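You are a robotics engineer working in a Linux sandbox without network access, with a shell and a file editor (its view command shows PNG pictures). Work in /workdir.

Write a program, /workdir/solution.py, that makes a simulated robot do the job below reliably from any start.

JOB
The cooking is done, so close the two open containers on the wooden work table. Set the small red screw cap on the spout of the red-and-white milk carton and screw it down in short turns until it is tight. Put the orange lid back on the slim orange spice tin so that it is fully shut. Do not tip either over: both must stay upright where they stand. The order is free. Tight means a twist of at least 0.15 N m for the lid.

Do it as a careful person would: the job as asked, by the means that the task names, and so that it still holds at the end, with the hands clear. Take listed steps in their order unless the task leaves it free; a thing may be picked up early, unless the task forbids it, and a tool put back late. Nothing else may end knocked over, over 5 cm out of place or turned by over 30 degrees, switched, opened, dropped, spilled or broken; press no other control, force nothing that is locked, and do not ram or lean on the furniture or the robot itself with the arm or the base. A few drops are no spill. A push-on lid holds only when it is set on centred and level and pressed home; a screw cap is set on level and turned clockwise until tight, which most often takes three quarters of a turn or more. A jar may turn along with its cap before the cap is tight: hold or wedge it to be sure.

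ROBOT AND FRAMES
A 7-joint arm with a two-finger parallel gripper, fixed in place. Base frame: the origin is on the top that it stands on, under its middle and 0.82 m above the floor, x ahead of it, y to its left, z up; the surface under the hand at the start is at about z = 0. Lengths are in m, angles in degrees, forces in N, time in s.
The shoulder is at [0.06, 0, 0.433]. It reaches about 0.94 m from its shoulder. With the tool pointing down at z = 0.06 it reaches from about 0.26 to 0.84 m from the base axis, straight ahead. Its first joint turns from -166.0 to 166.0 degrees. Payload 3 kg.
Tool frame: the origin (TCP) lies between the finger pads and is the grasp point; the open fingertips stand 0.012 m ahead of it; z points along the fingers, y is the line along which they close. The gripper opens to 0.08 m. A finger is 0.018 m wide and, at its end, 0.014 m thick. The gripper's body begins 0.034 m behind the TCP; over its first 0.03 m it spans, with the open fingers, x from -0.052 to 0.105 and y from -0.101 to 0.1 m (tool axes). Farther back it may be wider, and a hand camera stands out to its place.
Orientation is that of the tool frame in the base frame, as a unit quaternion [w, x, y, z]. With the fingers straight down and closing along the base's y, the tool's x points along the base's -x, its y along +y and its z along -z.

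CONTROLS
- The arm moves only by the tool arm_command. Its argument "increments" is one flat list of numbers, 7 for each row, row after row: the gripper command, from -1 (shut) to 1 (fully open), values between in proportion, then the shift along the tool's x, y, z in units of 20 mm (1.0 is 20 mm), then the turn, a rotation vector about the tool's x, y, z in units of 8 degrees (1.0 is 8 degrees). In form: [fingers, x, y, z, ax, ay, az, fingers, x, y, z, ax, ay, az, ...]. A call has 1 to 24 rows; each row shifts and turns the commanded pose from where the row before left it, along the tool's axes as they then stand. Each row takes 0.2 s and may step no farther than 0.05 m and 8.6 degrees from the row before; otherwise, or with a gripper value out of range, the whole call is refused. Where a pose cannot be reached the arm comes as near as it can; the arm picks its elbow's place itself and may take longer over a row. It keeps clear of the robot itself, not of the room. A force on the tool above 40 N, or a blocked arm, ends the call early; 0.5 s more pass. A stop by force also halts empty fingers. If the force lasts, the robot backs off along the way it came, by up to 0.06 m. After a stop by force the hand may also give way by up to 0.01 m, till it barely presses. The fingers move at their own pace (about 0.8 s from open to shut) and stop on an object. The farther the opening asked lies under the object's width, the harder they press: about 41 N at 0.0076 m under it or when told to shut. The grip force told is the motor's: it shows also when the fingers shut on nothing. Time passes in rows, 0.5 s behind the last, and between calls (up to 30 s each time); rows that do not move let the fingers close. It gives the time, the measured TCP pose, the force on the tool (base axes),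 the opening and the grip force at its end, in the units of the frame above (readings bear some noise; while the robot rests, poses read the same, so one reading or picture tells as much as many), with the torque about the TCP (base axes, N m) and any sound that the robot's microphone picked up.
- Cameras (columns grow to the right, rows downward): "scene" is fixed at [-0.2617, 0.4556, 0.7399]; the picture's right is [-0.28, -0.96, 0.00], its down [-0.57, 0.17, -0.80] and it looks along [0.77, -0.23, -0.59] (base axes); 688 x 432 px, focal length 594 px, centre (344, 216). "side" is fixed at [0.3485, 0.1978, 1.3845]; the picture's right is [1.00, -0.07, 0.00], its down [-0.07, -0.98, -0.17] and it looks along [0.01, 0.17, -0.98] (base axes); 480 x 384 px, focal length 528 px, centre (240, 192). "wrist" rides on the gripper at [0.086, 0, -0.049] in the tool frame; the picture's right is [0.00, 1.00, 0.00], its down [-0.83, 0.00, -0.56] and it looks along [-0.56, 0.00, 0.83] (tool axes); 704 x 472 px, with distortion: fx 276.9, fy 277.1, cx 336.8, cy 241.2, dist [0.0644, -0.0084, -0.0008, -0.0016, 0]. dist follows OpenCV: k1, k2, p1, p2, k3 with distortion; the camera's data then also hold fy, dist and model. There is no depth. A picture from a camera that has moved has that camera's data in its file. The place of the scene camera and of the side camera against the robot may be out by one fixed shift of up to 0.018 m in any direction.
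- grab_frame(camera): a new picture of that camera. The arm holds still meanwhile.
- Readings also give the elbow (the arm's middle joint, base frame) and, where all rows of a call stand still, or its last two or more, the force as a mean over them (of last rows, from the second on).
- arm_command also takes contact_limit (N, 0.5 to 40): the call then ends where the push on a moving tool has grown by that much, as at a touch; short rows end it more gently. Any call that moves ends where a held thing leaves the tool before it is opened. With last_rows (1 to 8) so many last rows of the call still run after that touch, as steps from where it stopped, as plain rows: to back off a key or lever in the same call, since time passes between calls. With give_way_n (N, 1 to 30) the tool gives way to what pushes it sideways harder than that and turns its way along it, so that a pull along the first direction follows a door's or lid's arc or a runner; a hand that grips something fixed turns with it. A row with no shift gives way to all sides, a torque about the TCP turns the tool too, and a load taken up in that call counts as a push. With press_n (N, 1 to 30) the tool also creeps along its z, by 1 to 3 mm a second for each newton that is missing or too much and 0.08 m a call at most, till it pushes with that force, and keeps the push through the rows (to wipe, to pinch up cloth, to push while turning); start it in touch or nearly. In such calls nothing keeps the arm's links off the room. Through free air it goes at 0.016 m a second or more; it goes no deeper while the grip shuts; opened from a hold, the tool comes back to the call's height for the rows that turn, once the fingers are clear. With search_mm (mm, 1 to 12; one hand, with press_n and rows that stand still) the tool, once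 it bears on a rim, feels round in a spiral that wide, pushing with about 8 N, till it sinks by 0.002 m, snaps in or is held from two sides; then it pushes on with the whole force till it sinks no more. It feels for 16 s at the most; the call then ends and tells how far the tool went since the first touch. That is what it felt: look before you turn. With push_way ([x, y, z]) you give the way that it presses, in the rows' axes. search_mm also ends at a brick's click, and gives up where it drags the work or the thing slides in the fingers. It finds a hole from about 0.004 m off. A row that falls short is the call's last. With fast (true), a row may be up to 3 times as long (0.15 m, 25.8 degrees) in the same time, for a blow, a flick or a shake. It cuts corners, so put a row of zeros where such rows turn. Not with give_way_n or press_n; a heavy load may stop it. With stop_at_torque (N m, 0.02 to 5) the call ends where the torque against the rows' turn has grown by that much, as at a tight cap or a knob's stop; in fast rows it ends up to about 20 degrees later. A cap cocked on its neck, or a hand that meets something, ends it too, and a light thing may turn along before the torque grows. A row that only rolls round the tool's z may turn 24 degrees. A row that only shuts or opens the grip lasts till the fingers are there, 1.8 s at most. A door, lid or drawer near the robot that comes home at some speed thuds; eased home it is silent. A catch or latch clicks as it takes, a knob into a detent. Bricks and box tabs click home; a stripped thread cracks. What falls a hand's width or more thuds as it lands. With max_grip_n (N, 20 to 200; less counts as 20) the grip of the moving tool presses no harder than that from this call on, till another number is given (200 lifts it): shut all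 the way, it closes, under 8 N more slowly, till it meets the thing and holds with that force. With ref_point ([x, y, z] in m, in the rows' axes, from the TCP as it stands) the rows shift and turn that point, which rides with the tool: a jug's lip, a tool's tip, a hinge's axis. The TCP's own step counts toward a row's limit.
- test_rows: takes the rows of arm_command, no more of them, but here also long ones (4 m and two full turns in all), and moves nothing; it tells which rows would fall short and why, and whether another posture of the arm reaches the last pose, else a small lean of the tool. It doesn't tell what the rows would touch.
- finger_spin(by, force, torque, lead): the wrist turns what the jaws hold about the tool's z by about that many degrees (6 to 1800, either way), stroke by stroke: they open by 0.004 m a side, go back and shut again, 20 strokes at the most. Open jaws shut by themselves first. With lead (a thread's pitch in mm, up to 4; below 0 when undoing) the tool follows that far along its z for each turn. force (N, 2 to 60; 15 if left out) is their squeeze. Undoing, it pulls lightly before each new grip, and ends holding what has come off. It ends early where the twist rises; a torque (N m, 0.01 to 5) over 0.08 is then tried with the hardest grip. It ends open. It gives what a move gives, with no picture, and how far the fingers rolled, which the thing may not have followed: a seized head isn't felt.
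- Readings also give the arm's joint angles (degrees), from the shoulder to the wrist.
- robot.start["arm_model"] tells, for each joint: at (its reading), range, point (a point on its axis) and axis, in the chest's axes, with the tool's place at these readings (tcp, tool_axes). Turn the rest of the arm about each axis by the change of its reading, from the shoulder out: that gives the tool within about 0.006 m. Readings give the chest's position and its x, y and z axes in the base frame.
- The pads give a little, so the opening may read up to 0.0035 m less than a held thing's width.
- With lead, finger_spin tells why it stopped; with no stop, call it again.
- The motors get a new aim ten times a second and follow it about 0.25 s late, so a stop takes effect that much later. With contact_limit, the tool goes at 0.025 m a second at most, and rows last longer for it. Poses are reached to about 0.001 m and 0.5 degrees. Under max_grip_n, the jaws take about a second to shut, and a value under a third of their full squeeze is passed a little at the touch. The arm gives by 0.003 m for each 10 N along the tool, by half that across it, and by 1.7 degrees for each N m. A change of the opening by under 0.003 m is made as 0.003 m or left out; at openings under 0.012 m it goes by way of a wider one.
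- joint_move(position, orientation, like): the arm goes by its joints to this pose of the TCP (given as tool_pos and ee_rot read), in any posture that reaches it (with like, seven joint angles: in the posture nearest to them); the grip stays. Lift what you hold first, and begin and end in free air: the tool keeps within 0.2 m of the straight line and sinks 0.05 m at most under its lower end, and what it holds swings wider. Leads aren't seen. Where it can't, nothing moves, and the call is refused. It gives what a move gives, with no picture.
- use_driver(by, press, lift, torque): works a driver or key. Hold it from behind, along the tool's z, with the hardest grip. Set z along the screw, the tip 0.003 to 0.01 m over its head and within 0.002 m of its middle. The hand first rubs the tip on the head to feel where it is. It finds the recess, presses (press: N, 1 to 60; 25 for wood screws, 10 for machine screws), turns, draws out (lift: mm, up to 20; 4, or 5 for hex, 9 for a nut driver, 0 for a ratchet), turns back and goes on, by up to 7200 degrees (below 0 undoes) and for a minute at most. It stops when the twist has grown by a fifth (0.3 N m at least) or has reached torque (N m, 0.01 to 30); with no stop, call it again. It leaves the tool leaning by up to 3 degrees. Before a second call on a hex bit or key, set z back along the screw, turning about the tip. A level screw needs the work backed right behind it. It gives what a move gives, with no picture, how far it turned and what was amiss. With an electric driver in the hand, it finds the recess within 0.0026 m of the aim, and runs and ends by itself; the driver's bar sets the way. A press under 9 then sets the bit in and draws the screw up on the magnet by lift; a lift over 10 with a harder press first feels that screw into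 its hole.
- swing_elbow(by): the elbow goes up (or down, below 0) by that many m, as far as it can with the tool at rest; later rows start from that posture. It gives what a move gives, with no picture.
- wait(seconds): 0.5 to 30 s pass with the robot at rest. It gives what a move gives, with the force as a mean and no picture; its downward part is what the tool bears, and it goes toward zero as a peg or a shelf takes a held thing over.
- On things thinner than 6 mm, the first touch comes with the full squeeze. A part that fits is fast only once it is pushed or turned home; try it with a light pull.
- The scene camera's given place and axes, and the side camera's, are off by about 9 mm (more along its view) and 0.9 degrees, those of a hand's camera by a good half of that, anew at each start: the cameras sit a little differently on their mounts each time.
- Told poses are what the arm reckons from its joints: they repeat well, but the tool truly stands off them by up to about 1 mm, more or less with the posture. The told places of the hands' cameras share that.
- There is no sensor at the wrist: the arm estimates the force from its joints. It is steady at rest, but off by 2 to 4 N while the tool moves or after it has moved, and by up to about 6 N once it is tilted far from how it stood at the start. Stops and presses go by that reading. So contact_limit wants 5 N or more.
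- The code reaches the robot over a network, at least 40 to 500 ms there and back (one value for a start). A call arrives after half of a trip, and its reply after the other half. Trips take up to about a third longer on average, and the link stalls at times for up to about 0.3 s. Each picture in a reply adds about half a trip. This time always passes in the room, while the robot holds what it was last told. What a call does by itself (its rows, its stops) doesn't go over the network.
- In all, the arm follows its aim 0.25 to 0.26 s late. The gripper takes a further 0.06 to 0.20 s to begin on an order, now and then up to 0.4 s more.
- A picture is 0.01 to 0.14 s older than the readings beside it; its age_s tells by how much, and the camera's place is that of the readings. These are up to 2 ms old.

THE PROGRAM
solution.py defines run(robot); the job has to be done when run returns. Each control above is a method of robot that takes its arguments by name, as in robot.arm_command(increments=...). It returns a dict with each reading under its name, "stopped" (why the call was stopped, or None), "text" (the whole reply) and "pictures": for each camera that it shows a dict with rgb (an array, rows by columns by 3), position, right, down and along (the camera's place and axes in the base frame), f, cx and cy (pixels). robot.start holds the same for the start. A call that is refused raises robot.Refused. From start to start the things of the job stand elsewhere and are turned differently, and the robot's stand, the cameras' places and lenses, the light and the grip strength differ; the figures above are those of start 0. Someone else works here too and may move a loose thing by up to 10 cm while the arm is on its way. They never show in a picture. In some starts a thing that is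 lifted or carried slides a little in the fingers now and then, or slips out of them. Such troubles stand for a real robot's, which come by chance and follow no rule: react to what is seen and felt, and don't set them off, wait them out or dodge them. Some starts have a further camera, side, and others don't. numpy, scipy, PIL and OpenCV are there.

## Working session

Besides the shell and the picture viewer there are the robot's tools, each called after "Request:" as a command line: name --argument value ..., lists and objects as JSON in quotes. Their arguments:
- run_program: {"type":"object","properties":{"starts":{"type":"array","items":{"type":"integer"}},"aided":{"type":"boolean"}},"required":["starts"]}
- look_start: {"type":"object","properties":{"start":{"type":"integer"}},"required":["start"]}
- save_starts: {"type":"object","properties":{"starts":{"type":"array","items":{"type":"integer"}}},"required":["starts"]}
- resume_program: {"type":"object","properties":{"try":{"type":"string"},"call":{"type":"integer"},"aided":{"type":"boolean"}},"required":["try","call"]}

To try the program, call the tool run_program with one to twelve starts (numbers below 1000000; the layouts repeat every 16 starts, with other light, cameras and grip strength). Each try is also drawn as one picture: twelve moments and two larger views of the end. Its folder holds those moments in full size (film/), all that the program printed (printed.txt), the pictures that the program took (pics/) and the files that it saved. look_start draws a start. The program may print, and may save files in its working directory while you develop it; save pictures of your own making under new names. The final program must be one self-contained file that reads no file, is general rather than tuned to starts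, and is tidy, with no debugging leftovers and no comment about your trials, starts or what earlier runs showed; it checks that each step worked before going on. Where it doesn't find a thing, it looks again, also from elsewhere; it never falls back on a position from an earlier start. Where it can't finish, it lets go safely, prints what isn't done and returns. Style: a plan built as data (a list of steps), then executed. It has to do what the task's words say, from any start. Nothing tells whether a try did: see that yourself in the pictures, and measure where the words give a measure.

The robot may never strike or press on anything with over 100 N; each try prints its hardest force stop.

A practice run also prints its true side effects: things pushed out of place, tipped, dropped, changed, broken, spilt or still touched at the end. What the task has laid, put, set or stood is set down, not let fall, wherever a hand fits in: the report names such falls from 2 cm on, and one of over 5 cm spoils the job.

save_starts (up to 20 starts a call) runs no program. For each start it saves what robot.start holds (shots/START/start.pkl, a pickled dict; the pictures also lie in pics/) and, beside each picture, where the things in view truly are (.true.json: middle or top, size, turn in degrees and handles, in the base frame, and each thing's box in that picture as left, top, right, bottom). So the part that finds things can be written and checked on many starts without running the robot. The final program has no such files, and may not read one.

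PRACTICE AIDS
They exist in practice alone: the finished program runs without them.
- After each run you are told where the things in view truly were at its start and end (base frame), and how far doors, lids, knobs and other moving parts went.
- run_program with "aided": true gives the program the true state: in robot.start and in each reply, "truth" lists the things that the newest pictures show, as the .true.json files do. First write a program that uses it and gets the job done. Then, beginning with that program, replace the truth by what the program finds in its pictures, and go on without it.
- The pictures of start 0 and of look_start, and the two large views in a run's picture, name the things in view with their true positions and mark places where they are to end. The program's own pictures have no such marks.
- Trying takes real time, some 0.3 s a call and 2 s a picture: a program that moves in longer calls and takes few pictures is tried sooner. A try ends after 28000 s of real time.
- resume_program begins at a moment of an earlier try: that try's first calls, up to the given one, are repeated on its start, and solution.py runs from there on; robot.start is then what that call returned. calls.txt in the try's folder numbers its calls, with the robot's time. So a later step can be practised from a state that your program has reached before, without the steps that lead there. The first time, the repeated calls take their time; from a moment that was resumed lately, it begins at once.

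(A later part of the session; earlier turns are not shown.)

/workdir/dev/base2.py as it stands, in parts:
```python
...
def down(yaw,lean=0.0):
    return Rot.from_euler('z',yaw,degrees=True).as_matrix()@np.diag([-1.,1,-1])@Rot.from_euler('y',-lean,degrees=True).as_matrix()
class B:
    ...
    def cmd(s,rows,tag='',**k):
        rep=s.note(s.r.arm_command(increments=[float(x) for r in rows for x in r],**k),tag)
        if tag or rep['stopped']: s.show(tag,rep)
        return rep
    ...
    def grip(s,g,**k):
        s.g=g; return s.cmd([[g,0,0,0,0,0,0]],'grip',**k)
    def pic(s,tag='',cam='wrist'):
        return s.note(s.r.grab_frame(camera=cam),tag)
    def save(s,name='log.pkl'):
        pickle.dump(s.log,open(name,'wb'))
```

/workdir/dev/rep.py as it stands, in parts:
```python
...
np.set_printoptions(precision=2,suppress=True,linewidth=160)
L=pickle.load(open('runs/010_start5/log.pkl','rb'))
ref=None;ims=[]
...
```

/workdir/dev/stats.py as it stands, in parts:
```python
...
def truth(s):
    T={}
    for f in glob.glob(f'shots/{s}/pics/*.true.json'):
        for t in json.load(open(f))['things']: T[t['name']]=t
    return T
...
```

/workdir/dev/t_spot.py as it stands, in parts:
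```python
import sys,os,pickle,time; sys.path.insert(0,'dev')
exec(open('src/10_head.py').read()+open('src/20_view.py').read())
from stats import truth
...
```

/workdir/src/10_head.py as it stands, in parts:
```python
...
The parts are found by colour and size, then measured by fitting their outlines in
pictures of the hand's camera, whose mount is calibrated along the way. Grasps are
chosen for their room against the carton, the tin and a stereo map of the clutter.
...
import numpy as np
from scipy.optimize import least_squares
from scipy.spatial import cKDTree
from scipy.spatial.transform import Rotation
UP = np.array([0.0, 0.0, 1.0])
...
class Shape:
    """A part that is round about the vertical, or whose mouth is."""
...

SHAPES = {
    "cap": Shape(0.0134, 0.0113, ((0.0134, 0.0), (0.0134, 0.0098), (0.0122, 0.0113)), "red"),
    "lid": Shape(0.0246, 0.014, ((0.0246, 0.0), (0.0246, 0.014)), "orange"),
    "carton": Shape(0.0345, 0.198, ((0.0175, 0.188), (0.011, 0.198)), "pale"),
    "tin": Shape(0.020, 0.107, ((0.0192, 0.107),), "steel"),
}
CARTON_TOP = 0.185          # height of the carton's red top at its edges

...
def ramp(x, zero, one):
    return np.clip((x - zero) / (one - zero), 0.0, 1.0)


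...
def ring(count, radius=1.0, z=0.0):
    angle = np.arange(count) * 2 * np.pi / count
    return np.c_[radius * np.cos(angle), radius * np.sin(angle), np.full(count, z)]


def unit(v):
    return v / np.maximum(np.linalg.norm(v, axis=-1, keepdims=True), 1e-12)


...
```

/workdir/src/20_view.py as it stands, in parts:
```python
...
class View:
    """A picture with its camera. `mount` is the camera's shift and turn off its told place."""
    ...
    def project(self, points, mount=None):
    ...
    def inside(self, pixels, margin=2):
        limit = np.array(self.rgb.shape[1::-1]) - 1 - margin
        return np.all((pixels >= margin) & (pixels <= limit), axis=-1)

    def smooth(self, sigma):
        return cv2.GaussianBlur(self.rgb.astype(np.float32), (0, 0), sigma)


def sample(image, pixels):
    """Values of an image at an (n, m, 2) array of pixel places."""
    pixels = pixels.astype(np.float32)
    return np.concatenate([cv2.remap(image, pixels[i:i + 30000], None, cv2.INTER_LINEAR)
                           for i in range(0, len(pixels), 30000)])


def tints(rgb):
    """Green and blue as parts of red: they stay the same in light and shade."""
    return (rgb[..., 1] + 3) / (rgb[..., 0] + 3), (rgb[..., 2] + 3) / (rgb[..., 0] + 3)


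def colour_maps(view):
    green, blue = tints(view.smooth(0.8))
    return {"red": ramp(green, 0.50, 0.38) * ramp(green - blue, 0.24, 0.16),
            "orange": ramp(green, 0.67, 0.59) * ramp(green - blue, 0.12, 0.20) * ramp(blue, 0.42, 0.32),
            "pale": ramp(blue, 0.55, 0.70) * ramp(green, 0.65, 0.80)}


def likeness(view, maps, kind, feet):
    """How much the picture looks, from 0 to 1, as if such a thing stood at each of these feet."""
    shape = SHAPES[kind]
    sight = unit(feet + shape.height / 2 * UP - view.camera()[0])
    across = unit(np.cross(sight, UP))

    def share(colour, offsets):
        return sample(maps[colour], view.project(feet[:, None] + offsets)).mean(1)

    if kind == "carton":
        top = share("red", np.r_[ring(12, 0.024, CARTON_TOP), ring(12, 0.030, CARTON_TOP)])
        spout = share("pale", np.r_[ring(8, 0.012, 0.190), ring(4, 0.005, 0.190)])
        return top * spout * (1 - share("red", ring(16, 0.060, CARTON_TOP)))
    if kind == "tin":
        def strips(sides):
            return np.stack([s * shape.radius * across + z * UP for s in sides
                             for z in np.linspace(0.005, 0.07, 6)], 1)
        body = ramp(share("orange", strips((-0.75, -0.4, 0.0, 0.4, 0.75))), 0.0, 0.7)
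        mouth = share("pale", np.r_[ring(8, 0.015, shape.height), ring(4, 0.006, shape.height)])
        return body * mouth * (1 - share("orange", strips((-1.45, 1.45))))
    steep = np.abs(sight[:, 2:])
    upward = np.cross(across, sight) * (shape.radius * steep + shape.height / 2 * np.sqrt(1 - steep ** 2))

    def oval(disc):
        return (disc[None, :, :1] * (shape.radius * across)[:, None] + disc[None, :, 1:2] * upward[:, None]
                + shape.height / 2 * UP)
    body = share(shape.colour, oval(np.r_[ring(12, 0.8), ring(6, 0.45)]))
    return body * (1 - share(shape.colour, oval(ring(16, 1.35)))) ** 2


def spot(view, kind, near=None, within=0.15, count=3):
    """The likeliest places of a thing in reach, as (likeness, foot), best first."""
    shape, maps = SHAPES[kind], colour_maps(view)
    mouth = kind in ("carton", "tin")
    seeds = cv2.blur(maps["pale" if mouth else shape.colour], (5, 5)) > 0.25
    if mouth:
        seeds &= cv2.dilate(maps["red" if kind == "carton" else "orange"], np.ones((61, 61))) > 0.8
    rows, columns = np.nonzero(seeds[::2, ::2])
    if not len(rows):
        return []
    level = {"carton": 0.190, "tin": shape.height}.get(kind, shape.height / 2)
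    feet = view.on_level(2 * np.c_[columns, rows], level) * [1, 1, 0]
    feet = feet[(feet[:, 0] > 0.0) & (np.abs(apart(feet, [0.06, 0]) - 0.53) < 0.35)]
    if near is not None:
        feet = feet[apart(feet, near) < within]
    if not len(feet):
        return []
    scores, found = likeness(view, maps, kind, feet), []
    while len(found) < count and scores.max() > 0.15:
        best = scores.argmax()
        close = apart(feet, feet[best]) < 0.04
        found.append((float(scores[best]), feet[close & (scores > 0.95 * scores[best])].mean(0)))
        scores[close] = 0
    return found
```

```bash
cd /workdir; cat > src/30_fit.py <<'E'


# ---------------------------------------------------------------- measuring

@dataclass
class Edges:
    """Points of a part's outline (in its own axes), and where a picture shows them."""
    view: View
    points: np.ndarray
    pixels: np.ndarray
    normals: np.ndarray
    sought: int

    def misfit(self, foot, axes=np.eye(3), mount=None):
        """How far outside of the seen edge each point lies, in pixels."""
        shown = self.view.project(foot + self.points @ axes.T, mount)
        return np.sum((shown - self.pixels) * self.normals, 1)

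    def agreement(self, foot, axes=np.eye(3)):
        return np.sum(np.abs(self.misfit(foot, axes)) < 0.8) / self.sought


def outline(view, circles, foot, axes):
    """The points of the circles that lie on their common outline, with outward normals."""
    points = np.vstack([ring(90, radius, z) for radius, z in circles])
    pixels = view.project(foot + points @ axes.T)
    tangents = view.project(foot + (points + 0.01 * np.cross(UP, points)) @ axes.T) - pixels
    normals = unit(tangents[:, ::-1] * [1, -1])
    hull = cv2.convexHull(pixels.astype(np.float32), returnPoints=False)[:, 0]
    normals *= np.sign(np.sum(normals * (pixels - pixels[hull].mean(0)), 1))[:, None]
    return points[hull], pixels[hull], normals[hull]


def trace(view, image, colour, points, pixels, normals, reach):
    """Seek, along each normal, the border of a patch of this colour (for steel: a bright line)."""
    steps = np.arange(-reach - 3.0, reach + 3.01, 0.25)
    profile = sample(image, pixels[:, None] + steps[None, :, None] * normals[:, None])

    def shifted(by):
        return profile[:, 12 + by:len(steps) - 12 + by]

    if colour == "steel":
        middle, sides = shifted(0)[..., 2], np.stack([shifted(-10)[..., 2], shifted(10)[..., 2]])
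        strength = (middle - sides.mean(0)) * ramp(middle - sides.max(0), 0.0, 4.0) / 4
    else:
        (green_in, blue_in), (green_out, blue_out) = tints(shifted(-8)), tints(shifted(8))
        change = {"red": green_out - green_in, "pale": green_in - green_out,
                  "orange": green_out - green_in + 0.5 * (blue_out - blue_in)}[colour]
        strength = np.linalg.norm(shifted(3) - shifted(-3), axis=2) * ramp(change, 0.04, 0.14)
    best = np.clip(strength.argmax(1), 1, strength.shape[1] - 2)
    before, peak, after = (strength[np.arange(len(best)), best + k] for k in (-1, 0, 1))
    found = (peak > 2.5) & (peak >= np.maximum(before, after)) & view.inside(pixels, reach + 3)
    offset = steps[12 + best] + 0.125 * (after - before) / np.maximum(2 * peak - before - after, 1e-6)
    return Edges(view, points[found], (pixels + offset[:, None] * normals)[found], normals[found], len(points))


def fit_outline(view, circles, colour, placing, start, spread, reaches=(6, 4, 2, 2)):
    """Adjust the numbers that `placing` turns into (foot, axes) till the outline fits the picture."""
    image, numbers = view.smooth(0.7), np.array(start, float)
    for reach in reaches:
        edges = trace(view, image, colour, *outline(view, circles, *placing(numbers)), reach)
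        if len(edges.points) < 15:
            return numbers, edges, 0.0
        numbers = least_squares(lambda v: np.r_[edges.misfit(*placing(v)), (v - start) / spread], numbers,
                                x_scale=spread, loss="cauchy", f_scale=0.2 * reach).x
    return numbers, edges, edges.agreement(*placing(numbers))


def measure(view, kind, foot, reaches=(6, 4, 2, 2)):
    """Fit an upright thing near this foot; gives its foot, its edges and the share of them that agree."""
    shape = SHAPES[kind]
    return fit_outline(view, shape.circles, shape.colour, lambda v: (v, np.eye(3)), foot,
                       np.array([0.01, 0.01, 0.002]), reaches)
E
cat > dev/t_dims.py <<'E'
import sys,os,pickle,time
exec(''.join(open('src/'+f).read() for f in ['10_head.py','20_view.py','30_fit.py']))
np.set_printoptions(precision=4,suppress=True,linewidth=160)
L=pickle.load(open('runs/010_start5/log.pkl','rb'))
G={'carton':[0.197,0.322,0],'tin':[0.602,0.488,0],'cap':[0.375,0.262,0],'lid':[0.453,0.481,0]}
mount=np.zeros(6); K=list(G)
for it in range(2):
    obs=[];ims=[]
    for tag,r,p,R in L:
        if tag in G:
            v=View(r['pictures']['wrist'],mount)
            c=spot(v,tag,G[tag],0.05)
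            if not c: print('none',tag); continue
            f,e,q=measure(v,tag,c[0][1])
            if it: print(tag,'%.2f'%c[0][0],(f-G[tag])*1000,'q %.2f'%q,'n',e.sought,len(e.points),'rms %.2f'%np.median(np.abs(e.misfit(f))))
            if q>0.5: obs.append((tag,e))
            u=v.project(f+[0,0,SHAPES[tag].height*0.95]).astype(int); S=3
            im=cv2.resize(cv2.getRectSubPix(v.rgb[:,:,::-1],(120,120),(u[0]-.5,u[1]-.5)),None,fx=S,fy=S,interpolation=cv2.INTER_CUBIC)
            for px,m in zip(e.pixels,e.misfit(f)): cv2.circle(im,tuple(np.round((px-u+60.5)*S-.5).astype(int)),1,(0,255,0) if abs(m)<.8 else (255,0,255),-1)
            ims.append(im)
    # joint fit with free radii/heights
    circ=[(k,c) for k in K for c in SHAPES[k].circles]
    def res(x):
        out=[]
        for k,e in obs:
            pts=e.points.copy(); r=np.hypot(pts[:,0],pts[:,1])
            for j,(kk,c) in enumerate(circ):
                if kk==k:
                    m=(abs(r-c[0])<1e-6)&(abs(e.points[:,2]-c[1])<1e-6)
                    pts[m,:2]*=1+x[14+2*j]/c[0]; pts[m,2]+=x[15+2*j]
            i=K.index(k)
            out.append(np.sum((e.view.project(np.r_[x[6+2*i:8+2*i],0]+pts,x[:6])-e.pixels)*e.normals,1))
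        return np.r_[np.concatenate(out),x[:3]/0.005,x[3:6]/0.01,x[14:]/0.001]
    x0=np.r_[mount,np.array([G[k][:2] for k in K]).ravel(),np.zeros(2*len(circ))]
    s=least_squares(res,x0,loss='soft_l1',f_scale=0.4,x_scale=0.001); mount=s.x[:6]
    print('mount',mount,'feet',s.x[6:14],'med',np.median(abs(s.fun)))
    for j,(k,c) in enumerate(circ): print(k,np.array(c)+s.x[14+2*j:16+2*j])
sel=[ims[i] for i in (1,4,5,6,11,13,14,16,19,20,23,26)]
cv2.imwrite('v/a.png',np.vstack([np.hstack(sel[i:i+4]) for i in (0,4,8)]))
E
python3 dev/t_dims.py
```

```text
mount [-0.0005  0.0026 -0.007  -0.0029 -0.0118 -0.0006] feet [0.197  0.3217 0.6019 0.4879 0.3747 0.2618 0.4525 0.4807] med 0.2492669501134543
carton [0.0159 0.1879]
carton [0.0105 0.1978]
tin [0.0186 0.107 ]
cap [ 0.0128 -0.    ]
cap [0.0121 0.0106]
cap [0.0115 0.0112]
lid [0.0232 0.0005]
lid [0.0233 0.0125]
carton 0.58 [  4.3151   7.3045 -22.9515] q 0.99 n 90 89 rms 0.09
carton 1.00 [  4.5746   7.6864 -13.3505] q 0.85 n 92 80 rms 0.14
carton 0.50 [ -7.8572   4.1354 -13.3902] q 0.79 n 92 75 rms 0.12
carton 1.00 [ -4.4792  -8.3876 -13.3025] q 0.77 n 92 78 rms 0.10
carton 0.89 [-3.1555 -5.9835 -6.0601] q 0.68 n 92 83 rms 0.25
carton 0.53 [-8.2807  4.2694 -9.9064] q 0.90 n 92 83 rms 0.11
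carton 0.96 [ 4.6847  7.8612 -9.9356] q 0.83 n 92 78 rms 0.14
carton 0.97 [ 5.0894 -3.1327 -5.4034] q 0.67 n 92 80 rms 0.25
carton 0.93 [  7.4263  -4.6172 -16.7338] q 0.89 n 90 90 rms 0.12
cap 1.00 [  8.0124   7.5514 -40.6643] q 0.89 n 92 86 rms 0.18
cap 0.70 [ 7.6631 -9.2226 24.4728] q 0.51 n 92 78 rms 0.57
cap 1.00 [-10.8267  -8.8109 -44.3426] q 0.83 n 92 89 rms 0.25
cap 1.00 [-2.6233 -2.1223 -6.248 ] q 0.72 n 92 85 rms 0.27
cap 1.00 [-2.706  -2.6197 -4.5253] q 0.87 n 94 88 rms 0.22
cap 0.91 [-2.7507 -2.4724 -3.2011] q 0.83 n 94 91 rms 0.33
lid 0.87 [ -3.8893  -3.3188 -19.2777] q 0.64 n 92 75 rms 0.28
lid 0.87 [ -5.3906  -4.398  -11.0721] q 0.84 n 92 86 rms 0.18
lid 0.83 [ -4.3342   4.3823 -10.8112] q 0.88 n 92 88 rms 0.11
lid 1.00 [  4.0286   3.2898 -10.4526] q 0.88 n 92 89 rms 0.16
lid 0.99 [ 4.2487  3.7341 -7.1746] q 0.88 n 91 86 rms 0.19
lid 0.83 [-4.9594  4.6358 -7.4358] q 0.84 n 92 85 rms 0.15
lid 0.97 [-4.8574 -3.9012 -6.8314] q 0.65 n 92 72 rms 0.21
tin 0.23 [17.6661  7.5326  0.    ] q 0.00 n 90 7 rms 3.44
tin 0.32 [ 7.5986 13.7164  0.    ] q 0.00 n 90 7 rms 3.03
tin 0.29 [  0.02   -11.4618   0.09  ] q 0.00 n 90 10 rms 1.37
tin 0.59 [ 2.1303  1.5123 -3.8321] q 0.92 n 90 85 rms 0.13
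tin 0.69 [ 2.4686  2.0957 -3.0996] q 0.67 n 90 68 rms 0.16
tin 0.41 [12.1051 -2.2219  0.    ] q 0.00 n 90 11 rms 2.77
tin 0.59 [-2.3763 -1.7858 -2.7654] q 0.81 n 90 80 rms 0.21
mount [-0.0002  0.002  -0.0079  0.0013 -0.01   -0.0032] feet [0.197  0.3216 0.6019 0.4879 0.3747 0.2616 0.4525 0.4807] med 0.26326956088044107
carton [0.016 0.188]
carton [0.0111 0.1972]
tin [0.0187 0.1071]
cap [0.0132 0.0003]
cap [0.0122 0.0107]
cap [0.0114 0.0114]
lid [ 0.0232 -0.0001]
lid [0.0233 0.0128]
```

View /workdir/v/a.png

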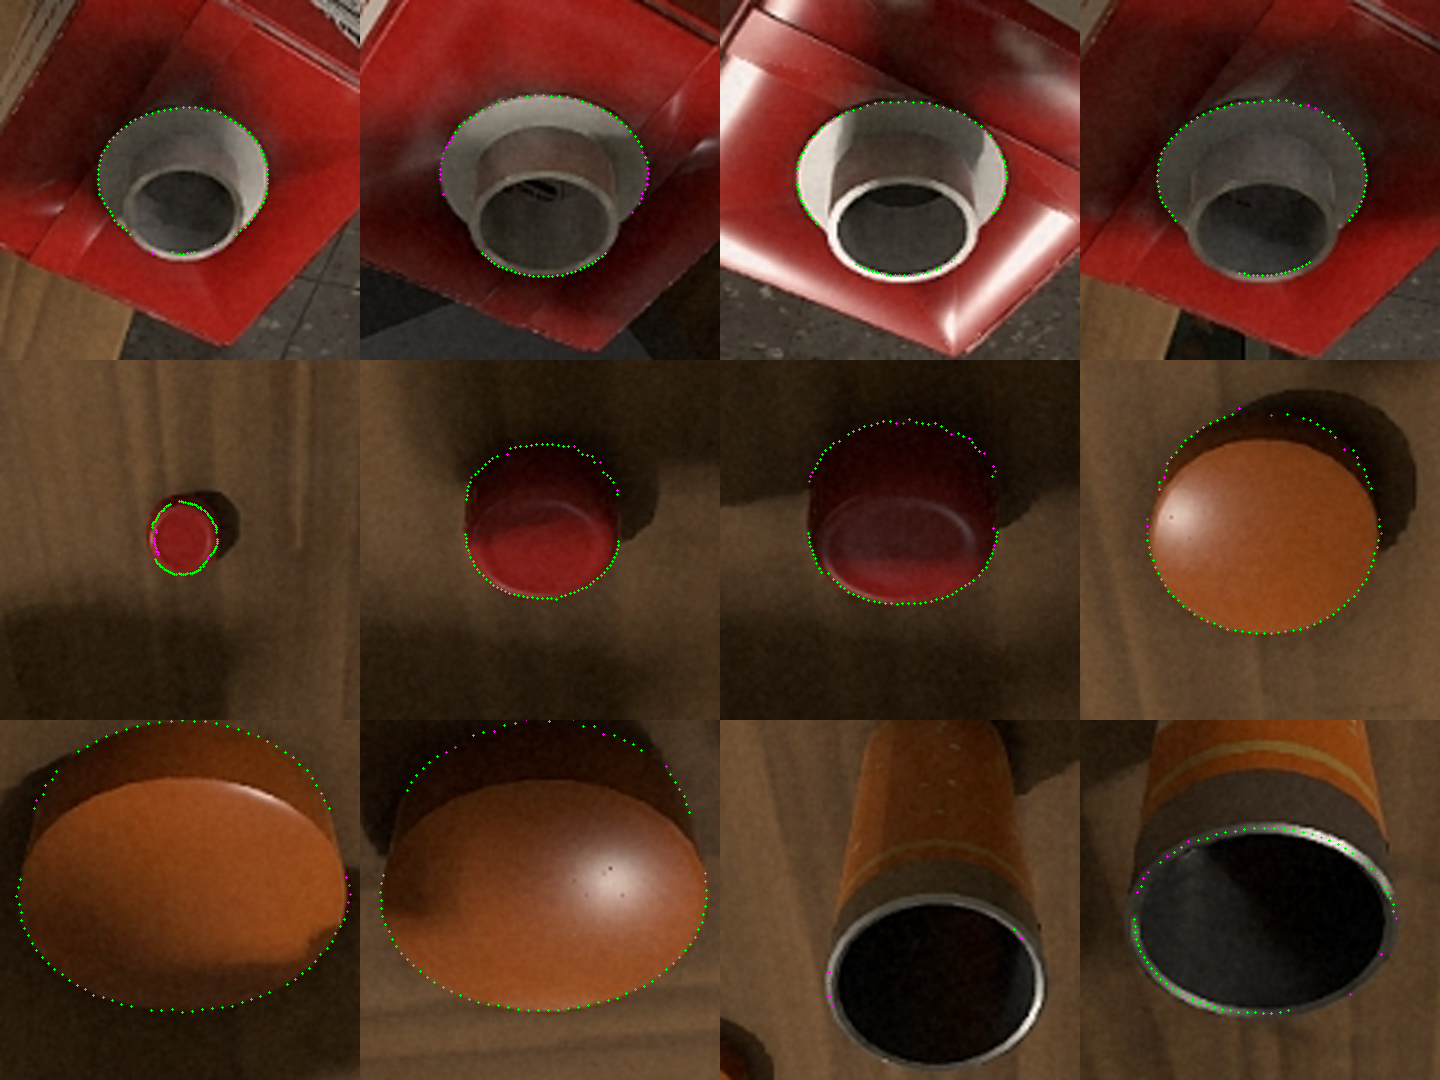

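```bash
cd /workdir; python3 - <<'E'
s=open('src/10_head.py').read()
a=s.index('SHAPES = {'); b=s.index('CARTON_TOP')
s=s[:a]+'''SHAPES = {
    "cap": Shape(0.0134, 0.0113, ((0.0129, 0.0), (0.0127, 0.0098), (0.0117, 0.0112)), "red"),
    "lid": Shape(0.0240, 0.014, ((0.0233, 0.0), (0.0233, 0.0128)), "orange"),
    "carton": Shape(0.0345, 0.198, ((0.0160, 0.188), (0.0107, 0.198)), "pale"),
    "tin": Shape(0.020, 0.107, ((0.0187, 0.107),), "steel"),
}
'''+s[b:]
s=s.replace("from scipy.optimize import least_squares\n","")
open('src/10_head.py','w').write(s)
s=open('src/20_view.py').read()
s=s.replace('''    green, blue = tints(view.smooth(0.8))
''','''    rgb = view.smooth(0.8)
    green, blue = tints(rgb)
    pale = ramp(blue, 0.55, 0.70) * ramp(green, 0.65, 0.80)
''').replace('''"pale": ramp(blue, 0.55, 0.70) * ramp(green, 0.65, 0.80)}''','''"pale": pale, "steel": np.maximum(pale, ramp(rgb[..., 0], 32.0, 20.0))}''')
s=s.replace('''mouth = share("pale", np.r_[ring(8, 0.015''','''mouth = share("steel", np.r_[ring(8, 0.015''').replace('maps["pale" if mouth else shape.colour]','maps[shape.colour]').replace('''    mouth = kind in ("carton", "tin")
''','').replace("    if mouth:\n",'    if kind in ("carton", "tin"):\n')
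open('src/20_view.py','w').write(s)
s=open('src/30_fit.py').read()
s=s.replace('''        (green_in, blue_in), (green_out, blue_out) = tints(shifted(-8)), tints(shifted(8))
        change = {"red": green_out - green_in, "pale": green_in - green_out,
                  "orange": green_out - green_in + 0.5 * (blue_out - blue_in)}[colour]
        strength = np.linalg.norm(shifted(3) - shifted(-3), axis=2) * ramp(change, 0.04, 0.14)
''','''        weights = {"red": (1.0, 0.0), "pale": (-1.0, 0.0), "orange": (1.0, 0.5)}[colour]
        wide, narrow = (np.tensordot(weights, np.subtract(tints(shifted(k)), tints(shifted(-k))), 1) for k in (8, 3))
        strength = (np.linalg.norm(shifted(3) - shifted(-3), axis=2) * ramp(wide, 0.04, 0.14)
                    * ramp(narrow / np.maximum(wide, 0.04), 0.1, 0.3))
''')
a=s.index('def fit_outline')
s=s[:a]+'''def adjust(misfit, start, expected, spread, tolerance, rounds=5):
    """Robust least squares on misfits in pixels, with each number held near what is expected."""
    numbers = np.array(start, float)
    for _ in range(rounds):
        now = misfit(numbers)
        slopes = np.stack([(misfit(numbers + 0.01 * step) - now) / 0.01 for step in np.diag(spread)], 1)
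        weighted = slopes.T / (1 + (now / tolerance) ** 2)
        pull = weighted @ now + (numbers - expected) / spread
        numbers = numbers - spread * np.linalg.solve(weighted @ slopes + np.eye(len(numbers)), pull)
    return numbers


def fit_outline(view, circles, colour, placing, start, spread, reaches=(6, 4, 2, 2)):
    """Adjust the numbers that `placing` turns into (foot, axes) till the outline fits the picture."""
    image, numbers = view.smooth(0.7), np.array(start, float)
    for reach in reaches:
        edges = trace(view, image, colour, *outline(view, circles, *placing(numbers)), reach)
        if len(edges.points) < 15:
            return numbers, edges, 0.0
        numbers = adjust(lambda v: edges.misfit(*placing(v)), numbers, start, np.array(spread), 0.3 * reach)
    return numbers, edges, edges.agreement(*placing(numbers))


def measure(view, kind, foot, height_spread=0.001):
    """Fit an upright thing near this foot; gives its foot, its edges and the share of them that agree."""
    shape = SHAPES[kind]
    return fit_outline(view, shape.circles, shape.colour, lambda v: (v, np.eye(3)), foot, (0.01, 0.01, height_spread))


def calibrate(mount, sightings):
    """Fit the camera's mount together with the feet of things seen from several sides.

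    `sightings` is a list of (foot, edges in each picture); gives the mount and the feet.
    """
    def misfit(v):
        return np.concatenate([edges.misfit(v[6 + 3 * i:9 + 3 * i], mount=v[:6])
                               for i, (_, seen) in enumerate(sightings) for edges in seen])

    feet = np.array([foot for foot, _ in sightings])
    expected = np.r_[np.zeros(6), (feet * [1, 1, 0]).ravel()]
    spread = np.r_[[0.004] * 3, [0.008] * 3, [0.02, 0.02, 0.0005] * len(feet)]
    numbers = np.r_[mount, feet.ravel()]
    for tolerance in (8.0, 2.0, 0.6):
        numbers = adjust(misfit, numbers, expected, spread, tolerance, rounds=3)
    return numbers[:6], numbers[6:].reshape(-1, 3)
'''
open('src/30_fit.py','w').write(s)
s=open('dev/t_dims.py').read()
s=s.replace("measure(v,tag,c[0][1])","measure(v,tag,c[0][1],0.001 if it else 0.005)")
s=s.replace("    # joint fit","""    for sub in (K,['carton'],['tin'],['lid'],['cap']):
        m,F=calibrate(np.zeros(6),[(np.array(G[k]),[e for kk,e in obs if kk==k]) for k in sub]); print(sub,m*1000,((F-[G[k] for k in sub])*1000).ravel().round(1))
    # joint fit""")
open('dev/t_dims.py','w').write(s)
E
python3 dev/t_dims.py
```

```text
['carton', 'tin', 'cap', 'lid'] [ -0.1954   1.8372  -7.6853   1.9268 -10.099   -6.0618] [-0.  -0.3 -0.1 -0.1 -0.1 -0.  -0.4 -0.2 -0.2 -0.4 -0.4  0.2]
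['carton'] [-0.0589  1.8823 -8.0751  1.1301 -8.8411 -5.4929] [ 0.  -0.3 -0.1]
['tin'] [ -0.2226   1.8861  -7.1757   1.5926 -10.977   -5.9045] [-0.2 -0.2 -0.1]
['lid'] [ -0.2359   1.9618  -7.5521   0.031  -10.6429  -7.4074] [-0.4 -0.4 -0.1]
['cap'] [ -0.8387   2.5415  -6.7004  -0.3349 -11.2247  -8.0702] [-0.8 -0.1 -0.1]Traceback (most recent call last):
  File "/workdir/dev/t_dims.py", line 37, in <module>
    s=least_squares(res,x0,loss='soft_l1',f_scale=0.4,x_scale=0.001); mount=s.x[:6]
      ^^^^^^^^^^^^^
NameError: name 'least_squares' is not defined
```

```bash
cd /workdir; sed -i '1a from scipy.optimize import least_squares' dev/t_dims.py; python3 dev/t_dims.py | tail -43
```

```text
carton 0.57 [-0.0916  0.0168 -0.1792] q 1.00 n 90 90 rms 0.09
carton 1.00 [ 0.0158 -0.1837 -0.085 ] q 1.00 n 92 92 rms 0.12
carton 0.51 [ 0.0281 -0.3312  0.0158] q 1.00 n 92 92 rms 0.11
carton 1.00 [-0.0434 -0.5026  0.0023] q 1.00 n 92 92 rms 0.11
carton 0.88 [ 0.0145 -0.5857 -0.3116] q 1.00 n 92 92 rms 0.09
carton 0.56 [-0.3576 -0.1212 -0.3987] q 1.00 n 92 92 rms 0.10
carton 0.95 [ 0.2143 -0.0603 -0.3669] q 0.93 n 92 87 rms 0.14
carton 0.97 [-0.1691 -0.2154 -0.0399] q 0.98 n 91 91 rms 0.18
carton 0.93 [-0.0433 -0.2438  0.0264] q 0.98 n 92 92 rms 0.10
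cap 1.00 [-1.2095 -0.21    0.0037] q 0.91 n 92 90 rms 0.19
cap 0.70 [ 0.1314 -1.8467 -0.0857] q 0.54 n 92 79 rms 0.46
cap 1.00 [-0.6084  0.1644  0.0221] q 0.84 n 92 84 rms 0.23
cap 1.00 [-0.1378  0.0552  0.4701] q 0.86 n 92 86 rms 0.29
cap 1.00 [ 0.2981 -0.0577  0.497 ] q 0.90 n 94 91 rms 0.17
cap 0.91 [0.1244 0.1674 0.5628] q 0.86 n 94 90 rms 0.27
lid 0.88 [ 9.022  -3.8591 -0.2741] q 0.41 n 92 61 rms 0.60
lid 0.88 [-0.862  -0.6343 -0.4085] q 0.78 n 92 85 rms 0.19
lid 0.81 [-0.6781  0.0185 -0.4045] q 0.82 n 92 87 rms 0.14
lid 1.00 [-0.4165 -0.6496  0.5602] q 0.88 n 92 87 rms 0.21
lid 0.99 [-0.6831 -0.5532  0.4699] q 0.71 n 92 87 rms 0.30
lid 0.78 [-0.8817  0.0506 -0.3905] q 0.86 n 92 85 rms 0.15
lid 0.95 [-0.3117  0.0226  0.0774] q 0.70 n 92 78 rms 0.28
tin 0.95 [0.1439 0.4044 0.7254] q 0.93 n 90 85 rms 0.11
tin 1.00 [0.1334 0.2066 0.4808] q 0.90 n 90 85 rms 0.12
tin 1.00 [-0.161  -0.1728  0.2429] q 0.89 n 90 84 rms 0.13
tin 0.89 [-0.161  -0.4447  0.2366] q 0.91 n 90 85 rms 0.12
tin 0.92 [ 0.0653 -0.131   0.0768] q 0.67 n 90 67 rms 0.18
tin 0.83 [ 0.1102 -0.8023  0.4778] q 0.77 n 90 77 rms 0.17
tin 1.00 [-0.0361  0.29    0.2741] q 0.80 n 90 81 rms 0.20
['carton', 'tin', 'cap', 'lid'] [-0.0941  1.7669 -7.8896  2.5843 -9.3977 -6.3827] [-0.  -0.3 -0.  -0.1 -0.1  0.  -0.5 -0.3 -0.2 -0.5 -0.3  0.1]
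['carton'] [-0.0596  1.8079 -8.0997  1.5344 -8.8398 -5.7055] [-0.  -0.3 -0.1]
['tin'] [ -0.217    1.8692  -7.1958   1.7026 -10.9197  -5.9511] [-0.2 -0.1 -0.1]
['lid'] [-0.1154  1.9648 -8.0421  0.1957 -9.9197 -7.2568] [-0.5 -0.3 -0.1]
['cap'] [ -0.5607   2.5105  -6.7236   0.1285 -10.3421  -7.3304] [-0.8 -0.2 -0.1]
mount [-0.0004  0.0017 -0.0082  0.0029 -0.0112 -0.0038] feet [0.197  0.3217 0.6018 0.4879 0.3745 0.2616 0.4525 0.4807] med 0.20906285203235936
carton [0.016  0.1879]
carton [0.0109 0.1978]
tin [0.0188 0.107 ]
cap [0.0134 0.0001]
cap [0.0125 0.01  ]
cap [0.0116 0.0112]
lid [ 0.0232 -0.0004]
lid [0.0234 0.0128]
```

```bash
cd /workdir; cat > dev/e8.py <<'E'
def run(robot):
    a=B(robot,g=-1)
    def T():
        r=a.pic('t'); l,m=a.truth['lid'],a.truth['milk carton']; w=r['pictures']['wrist']
        C=np.array([w['right'],w['down'],w['along']]); R=C.T@np.array([[0.0, 1.0, 0.0], [-0.8269, 0.0, -0.5623], [-0.5623, 0.0, 0.8269]])
        a.R=down(np.degrees(np.arctan2(-R[1,0],-R[0,0])))
        print('      lid',l['centre'],l['yaw'],l['tilt'],'milk',m['centre'],m['yaw'],m['tilt'],'rel',(l['yaw']-m['yaw']+90)%360-90,'tcp',w['position']-R@[0.086,0,-0.049],'z',R[:2,2]*57)
    still=[[-1,0,0,0,0,0,0]]
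    r=a.grip(-1); F0=np.array(r['mean force']); T()
    tot=np.zeros(3)
    def null(f):
        nonlocal tot
        r=a.cmd(still*4,'press',press_n=f)
        for i in range(4):
            F=np.array(r['wrist_force'])-F0; F[2]=0
            if np.linalg.norm(F)<1.2: break
            d=F*0.0003; tot=tot+d; e=a.R.T@d/0.02
            r=a.cmd([[-1,e[0],e[1],0,0,0,0]]+still*2,'null %s'%(tot*1000),press_n=f)
    null(6); T()
    a.cmd([[-1,0,0,0,0,0,1]]*18,'turn',press_n=6); T()
    for f in (6,10,15,20,30):
        null(f); T()
        for i in range(3 if f==6 else 2):
            a.cmd([[-1,0,0,0,0,0,0.5]]*2,'turn %d'%f,press_n=f); T()
    a.save()
E
cat dev/base2.py dev/e8.py > solution.py
```

```text
(no output)
```

Request:
resume_program --try "runs/004_start2" --call 37 --aided true

```text
start 2: the program ran to its end; ended at 108 s after 50 calls; force stops 0; side effects: milk/cap is still touched; picture: runs/011_start2/film.png
truly, at the start (base frame, m): milk carton middle [0.506, 0.337, 0.099], turned -120.0 degrees; cinnamon tin middle [0.619, 0.479, 0.054], turned 134.0 degrees; glazed bowl middle [0.47, 0.166, 0.025], turned -42.0 degrees; lid middle [0.375, 0.262, 0.006], turned 135.0 degrees; green-banded coffee cup middle [0.574, 0.239, 0.029], turned 165.0 degrees; unshelled almond middle [0.366, 0.082, 0.015], turned -131.0 degrees; unshelled almond middle [0.389, 0.06, 0.015], turned -137.0 degrees; unshelled almond middle [0.418, 0.034, 0.015], turned -135.0 degrees; unshelled almond middle [0.331, 0.048, 0.015], turned -131.0 degrees; unshelled almond middle [0.358, 0.024, 0.015], turned -145.0 degrees; almond basket middle [0.357, 0.025, 0.015], turned -135.0 degrees; coffee mill wheel middle [0.633, -0.082, 0.183], turned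 to 0.0 degrees (shut 0.0, open 360.0); unshelled almond middle [0.38, -0.001, 0.015], turned -131.0 degrees; unshelled almond middle [0.299, 0.017, 0.015], turned -126.0 degrees; unshelled almond middle [0.325, -0.009, 0.015], turned -143.0 degrees; cinnamon tin lid middle [0.453, 0.481, 0.007], turned 135.0 degrees
truly, at the end (base frame, m): milk carton middle [0.51, 0.338, 0.099], turned -170.0 degrees; cinnamon tin middle [0.619, 0.479, 0.054], turned 134.0 degrees; lid middle [0.51, 0.338, 0.196], turned 174.0 degrees; green-banded coffee cup middle [0.574, 0.239, 0.029], turned 165.0 degrees; chocolate box middle [0.689, 0.385, 0.05], turned -127.0 degrees; cinnamon tin lid middle [0.453, 0.481, 0.007], turned 135.0 degrees; glazed bowl middle [0.47, 0.166, 0.025], turned -42.0 degrees; noodle box middle [0.781, 0.463, 0.06], turned -141.0 degrees; unshelled almond middle [0.366, 0.082, 0.015], turned -131.0 degrees; brass weight middle [0.788, 0.244, 0.014], turned -135.0 degrees; unshelled almond middle [0.389, 0.06, 0.015], turned -137.0 degrees; brass weight middle [0.813, 0.269, 0.018], turned -135.0 degrees; unshelled almond middle [0.418, 0.034, 0.015], turned -135.0 degrees; brass weight middle [0.845, 0.301, 0.022], turned -135.0 degrees; unshelled almond middle [0.331, 0.048, 0.015], turned -131.0 degrees; unshelled almond middle [0.358, 0.024, 0.015], turned -145.0 degrees
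truly, parts that move: coffee mill wheel turns from 0 (shut) to 360 (open) degrees: 0 at the start, 0 to 0 on the way, 0 at the end
6, -0.13, 14.11] T [0.04, -0.3, -0.02] w 0.0262 33.2  
      lid [0.509, 0.34, 0.196] -148.0 0 milk [0.509, 0.34, 0.099] -143.0 0 rel -5.0 tcp [0.5086 0.341  0.2065] z [0.614  0.5537]
turn 15 t 88.8 p [0.5101, 0.3414, 0.2061] F [0.0, 0.6, 14.9] T [0.04, -0.35, 0.06] w 0.0262 32.8  
      lid [0.51, 0.34, 0.196] -155.0 0 milk [0.51, 0.34, 0.099] -149.0 0 rel -6.0 tcp [0.5095 0.3413 0.2065] z [0.803  0.4217]
turn 15 t 90.4 p [0.51, 0.3412, 0.206] F [-1.0, -0.3, 15.6] T [0.06, -0.35, 0.2] w 0.0262 33.2  
      lid [0.51, 0.34, 0.196] -162.0 0 milk [0.51, 0.34, 0.099] -150.0 0 rel -12.0 tcp [0.5096 0.3411 0.2063] z [0.6626 0.378 ]
press t 92.5 p [0.51, 0.3413, 0.206] F [-2.2, -0.77, 19.26] T [0.05, -0.11, 0.17] w 0.0262 33.2  
null [-0.306  0.75   0.   ] t 93.9 p [0.5099, 0.3412, 0.2059] F [-0.18, 1.36, 20.05] T [0.01, -0.11, 0.14] w 0.0262 33.2  
      lid [0.51, 0.34, 0.196] -163.0 0 milk [0.51, 0.34, 0.099] -151.0 0 rel -12.0 tcp [0.5094 0.3411 0.2063] z [0.8217 0.3567]
turn 20 t 95.7 p [0.5098, 0.3409, 0.2059] F [0.7, 2.9, 17.7] T [-0.13, -0.2, 0.16] w 0.0262 33.2  
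      lid [0.51, 0.34, 0.196] -170.0 0 milk [0.51, 0.34, 0.099] -155.0 0 rel -15.0 tcp [0.5095 0.3408 0.2063] z [0.6227 0.3978]
turn 20 t 97.4 p [0.5096, 0.3407, 0.206] F [0.6, -2.8, 19.5] T [0.08, -0.06, 0.08] w 0.0262 33.3  
      lid [0.51, 0.339, 0.196] -178.0 0 milk [0.51, 0.339, 0.099] -163.0 0 rel -15.0 tcp [0.5093 0.3403 0.2061] z [0.6274 0.1359]
press t 99.6 p [0.5099, 0.341, 0.2061] F [-2.48, -4.56, 29.15] T [-0.13, 0.0, -0.11] w 0.0262 32.6  
null [-0.84 -0.81  0.  ] t 101.0 p [0.5096, 0.3406, 0.206] F [-0.33, -1.07, 28.5] T [0.06, -0.01, -0.01] w 0.0262 33.0  
null [-0.684 -1.26   0.   ] t 102.4 p [0.5096, 0.3406, 0.2059] F [-0.15, -0.77, 30.27] T [0.03, 0.04, -0.02] w 0.0262 33.0  
null [-0.498 -1.62   0.   ] t 103.8 p [0.5097, 0.3406, 0.2059] F [-1.74, 0.26, 30.29] T [0.06, 0.05, 0.06] w 0.0262 33.1  
      lid [0.51, 0.339, 0.196] -178.0 0 milk [0.51, 0.339, 0.099] -163.0 0 rel -15.0 tcp [0.5095 0.3403 0.2062] z [0.8141 0.5533]
turn 30 t 105.5 p [0.5098, 0.3396, 0.2045] F [-0.2, 2.3, 28.7] T [-0.07, 0.04, 0.11] w 0.0262 32.7  
      lid [0.51, 0.339, 0.196] -180.0 0 milk [0.51, 0.339, 0.099] -164.0 0 rel -16.0 tcp [0.5096 0.3397 0.2045] z [0.2883 0.6152]
turn 30 t 107.2 p [0.5099, 0.3389, 0.2042] F [-1.4, 0.1, 31.4] T [-0.1, 0.04, 0.28] w 0.0258 33.3  
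      lid [0.51, 0.338, 0.196] 174.0 0 milk [0.51, 0.338, 0.099] -170.0 0 rel -16.0 tcp [0.5099 0.3389 0.2043] z [0.2582 0.6027]
```

```bash
cd /workdir; head -36 $(ls -d runs/* | tail -1)/printed.txt
```

```text
grip t 54.0 p [0.5068, 0.3383, 0.2084] F [-0.82, 0.3, 0.88] T [-0.17, 0.0, -0.01] w 0.0262 33.1  
      lid [0.507, 0.338, 0.198] 37.0 0 milk [0.506, 0.338, 0.099] -121.0 0 rel 158.0 tcp [0.5069 0.3383 0.2085] z [ 0.0047 -0.3208]
press t 56.1 p [0.5066, 0.3384, 0.2083] F [-2.06, 0.29, 4.83] T [-0.19, -0.07, 0.03] w 0.0262 33.5  
      lid [0.506, 0.338, 0.198] 37.0 0 milk [0.506, 0.338, 0.099] -121.0 0 rel 158.0 tcp [0.5066 0.3383 0.2084] z [ 0.0886 -0.2812]
turn t 61.0 p [0.5071, 0.3392, 0.2067] F [-2.5, -0.2, 7.0] T [0.23, -0.17, -0.08] w 0.0262 32.6  
      lid [0.508, 0.338, 0.197] -107.0 1 milk [0.507, 0.338, 0.099] -121.0 0 rel 14.0 tcp [0.5069 0.3391 0.2069] z [0.1077 0.4302]
press t 63.0 p [0.5072, 0.3391, 0.2067] F [-2.33, -0.06, 6.16] T [0.18, -0.16, -0.04] w 0.0262 33.4  
null [-0.534  0.03   0.   ] t 64.5 p [0.5067, 0.3393, 0.2067] F [-1.83, 0.62, 5.78] T [0.15, -0.2, -0.03] w 0.0262 33.3  
      lid [0.507, 0.338, 0.197] -107.0 1 milk [0.507, 0.338, 0.099] -121.0 0 rel 14.0 tcp [0.5064 0.3393 0.2068] z [0.1535 0.4933]
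turn 6 t 66.2 p [0.5067, 0.3392, 0.2066] F [-2.4, 0.6, 5.0] T [0.23, -0.24, 0.05] w 0.0262 33.7  
      lid [0.507, 0.338, 0.196] -115.0 1 milk [0.507, 0.338, 0.099] -122.0 0 rel 7.0 tcp [0.5067 0.339  0.2068] z [0.29  0.694]
turn 6 t 67.9 p [0.507, 0.34, 0.2067] F [0.0, 4.5, 6.6] T [0.15, -0.16, 0.02] w 0.0262 33.2  
      lid [0.508, 0.339, 0.196] -123.0 0 milk [0.507, 0.339, 0.099] -128.0 0 rel 5.0 tcp [0.5069 0.3398 0.2067] z [0.4821 0.9172]
turn 6 t 69.6 p [0.5081, 0.3394, 0.2066] F [1.6, 1.9, 6.7] T [0.24, -0.25, 0.09] w 0.0262 33.2  
      lid [0.509, 0.338, 0.196] -130.0 0 milk [0.509, 0.338, 0.099] -134.0 0 rel 4.0 tcp [0.5082 0.3392 0.2066] z [0.7046 0.4793]
press t 71.7 p [0.5082, 0.3394, 0.2066] F [0.56, 0.87, 9.33] T [0.17, -0.27, 0.04] w 0.0262 33.4  
null [-0.138  0.21   0.   ] t 73.1 p [0.508, 0.3395, 0.2066] F [0.28, 0.63, 10.02] T [0.18, -0.25, 0.14] w 0.0262 33.5  
null [0.198 0.36  0.   ] t 74.6 p [0.5084, 0.3398, 0.2066] F [-1.51, 0.89, 10.06] T [0.17, -0.24, -0.01] w 0.0262 32.6  
null [-0.156  0.63   0.   ] t 76.0 p [0.508, 0.3398, 0.2066] F [-0.98, -0.14, 10.17] T [0.12, -0.31, 0.0] w 0.0262 32.7  
      lid [0.509, 0.339, 0.196] -131.0 0 milk [0.508, 0.339, 0.099] -135.0 0 rel 4.0 tcp [0.5081 0.3396 0.2066] z [0.6899 0.3554]
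turn 10 t 77.7 p [0.5074, 0.3406, 0.2064] F [-1.7, 1.5, 9.4] T [0.17, -0.3, 0.08] w 0.0262 33.1  
      lid [0.508, 0.339, 0.196] -139.0 0 milk [0.508, 0.339, 0.099] -137.0 0 rel -2.0 tcp [0.5075 0.3402 0.2066] z [0.8542 0.436 ]
turn 10 t 79.3 p [0.5085, 0.3409, 0.2064] F [1.9, 3.3, 11.2] T [-0.06, -0.19, 0.03] w 0.0262 32.9  
      lid [0.509, 0.34, 0.196] -147.0 0 milk [0.509, 0.34, 0.099] -143.0 0 rel -4.0 tcp [0.5083 0.3408 0.2065] z [0.7913 0.5512]
press t 81.4 p [0.5087, 0.341, 0.2063] F [-0.92, 2.26, 14.78] T [-0.03, -0.23, 0.05] w 0.0262 32.9  
null [-0.27  1.2   0.  ] t 82.8 p [0.5086, 0.3412, 0.2063] F [-0.88, -0.98, 16.06] T [0.01, -0.2, 0.07] w 0.0262 32.7  
null [-0.414  0.66   0.   ] t 84.2 p [0.5086, 0.341, 0.2063] F [-0.92, 1.66, 15.42] T [0.01, -0.18, 0.03] w 0.0262 33.0  
null [-0.498  1.08   0.   ] t 85.7 p [0.5085, 0.3411, 0.2063] F [1.24, 0.77, 14.83] T [0.0, -0.18, 0.04] w 0.0262 32.5  
null [0.078 1.17  0.   ] t 87.1 p [0.5085, 0.3411, 0.2063] F [-1.06, -0.13, 14.11] T [0.04, -0.3, -0.02] w 0.0262 33.2  
      lid [0.509, 0.34, 0.196] -148.0 0 milk [0.509, 0.34, 0.099] -143.0 0 rel -5.0 tcp [0.5086 0.341  0.2065] z [0.614  0.5537]
turn 15 t 88.8 p [0.5101, 0.3414, 0.2061] F [0.0, 0.6, 14.9] T [0.04, -0.35, 0.06] w 0.0262 32.8  
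      lid [0.51, 0.34, 0.196] -155.0 0 milk [0.51, 0.34, 0.099] -149.0 0 rel -6.0 tcp [0.5095 0.3413 0.2065] z [0.803  0.4217]
turn 15 t 90.4 p [0.51, 0.3412, 0.206] F [-1.0, -0.3, 15.6] T [0.06, -0.35, 0.2] w 0.0262 33.2  
      lid [0.51, 0.34, 0.196] -162.0 0 milk [0.51, 0.34, 0.099] -150.0 0 rel -12.0 tcp [0.5096 0.3411 0.2063] z [0.6626 0.378 ]
press t 92.5 p [0.51, 0.3413, 0.206] F [-2.2, -0.77, 19.26] T [0.05, -0.11, 0.17] w 0.0262 33.2  
null [-0.306  0.75   0.   ] t 93.9 p [0.5099, 0.3412, 0.2059] F [-0.18, 1.36, 20.05] T [0.01, -0.11, 0.14] w 0.0262 33.2  
```

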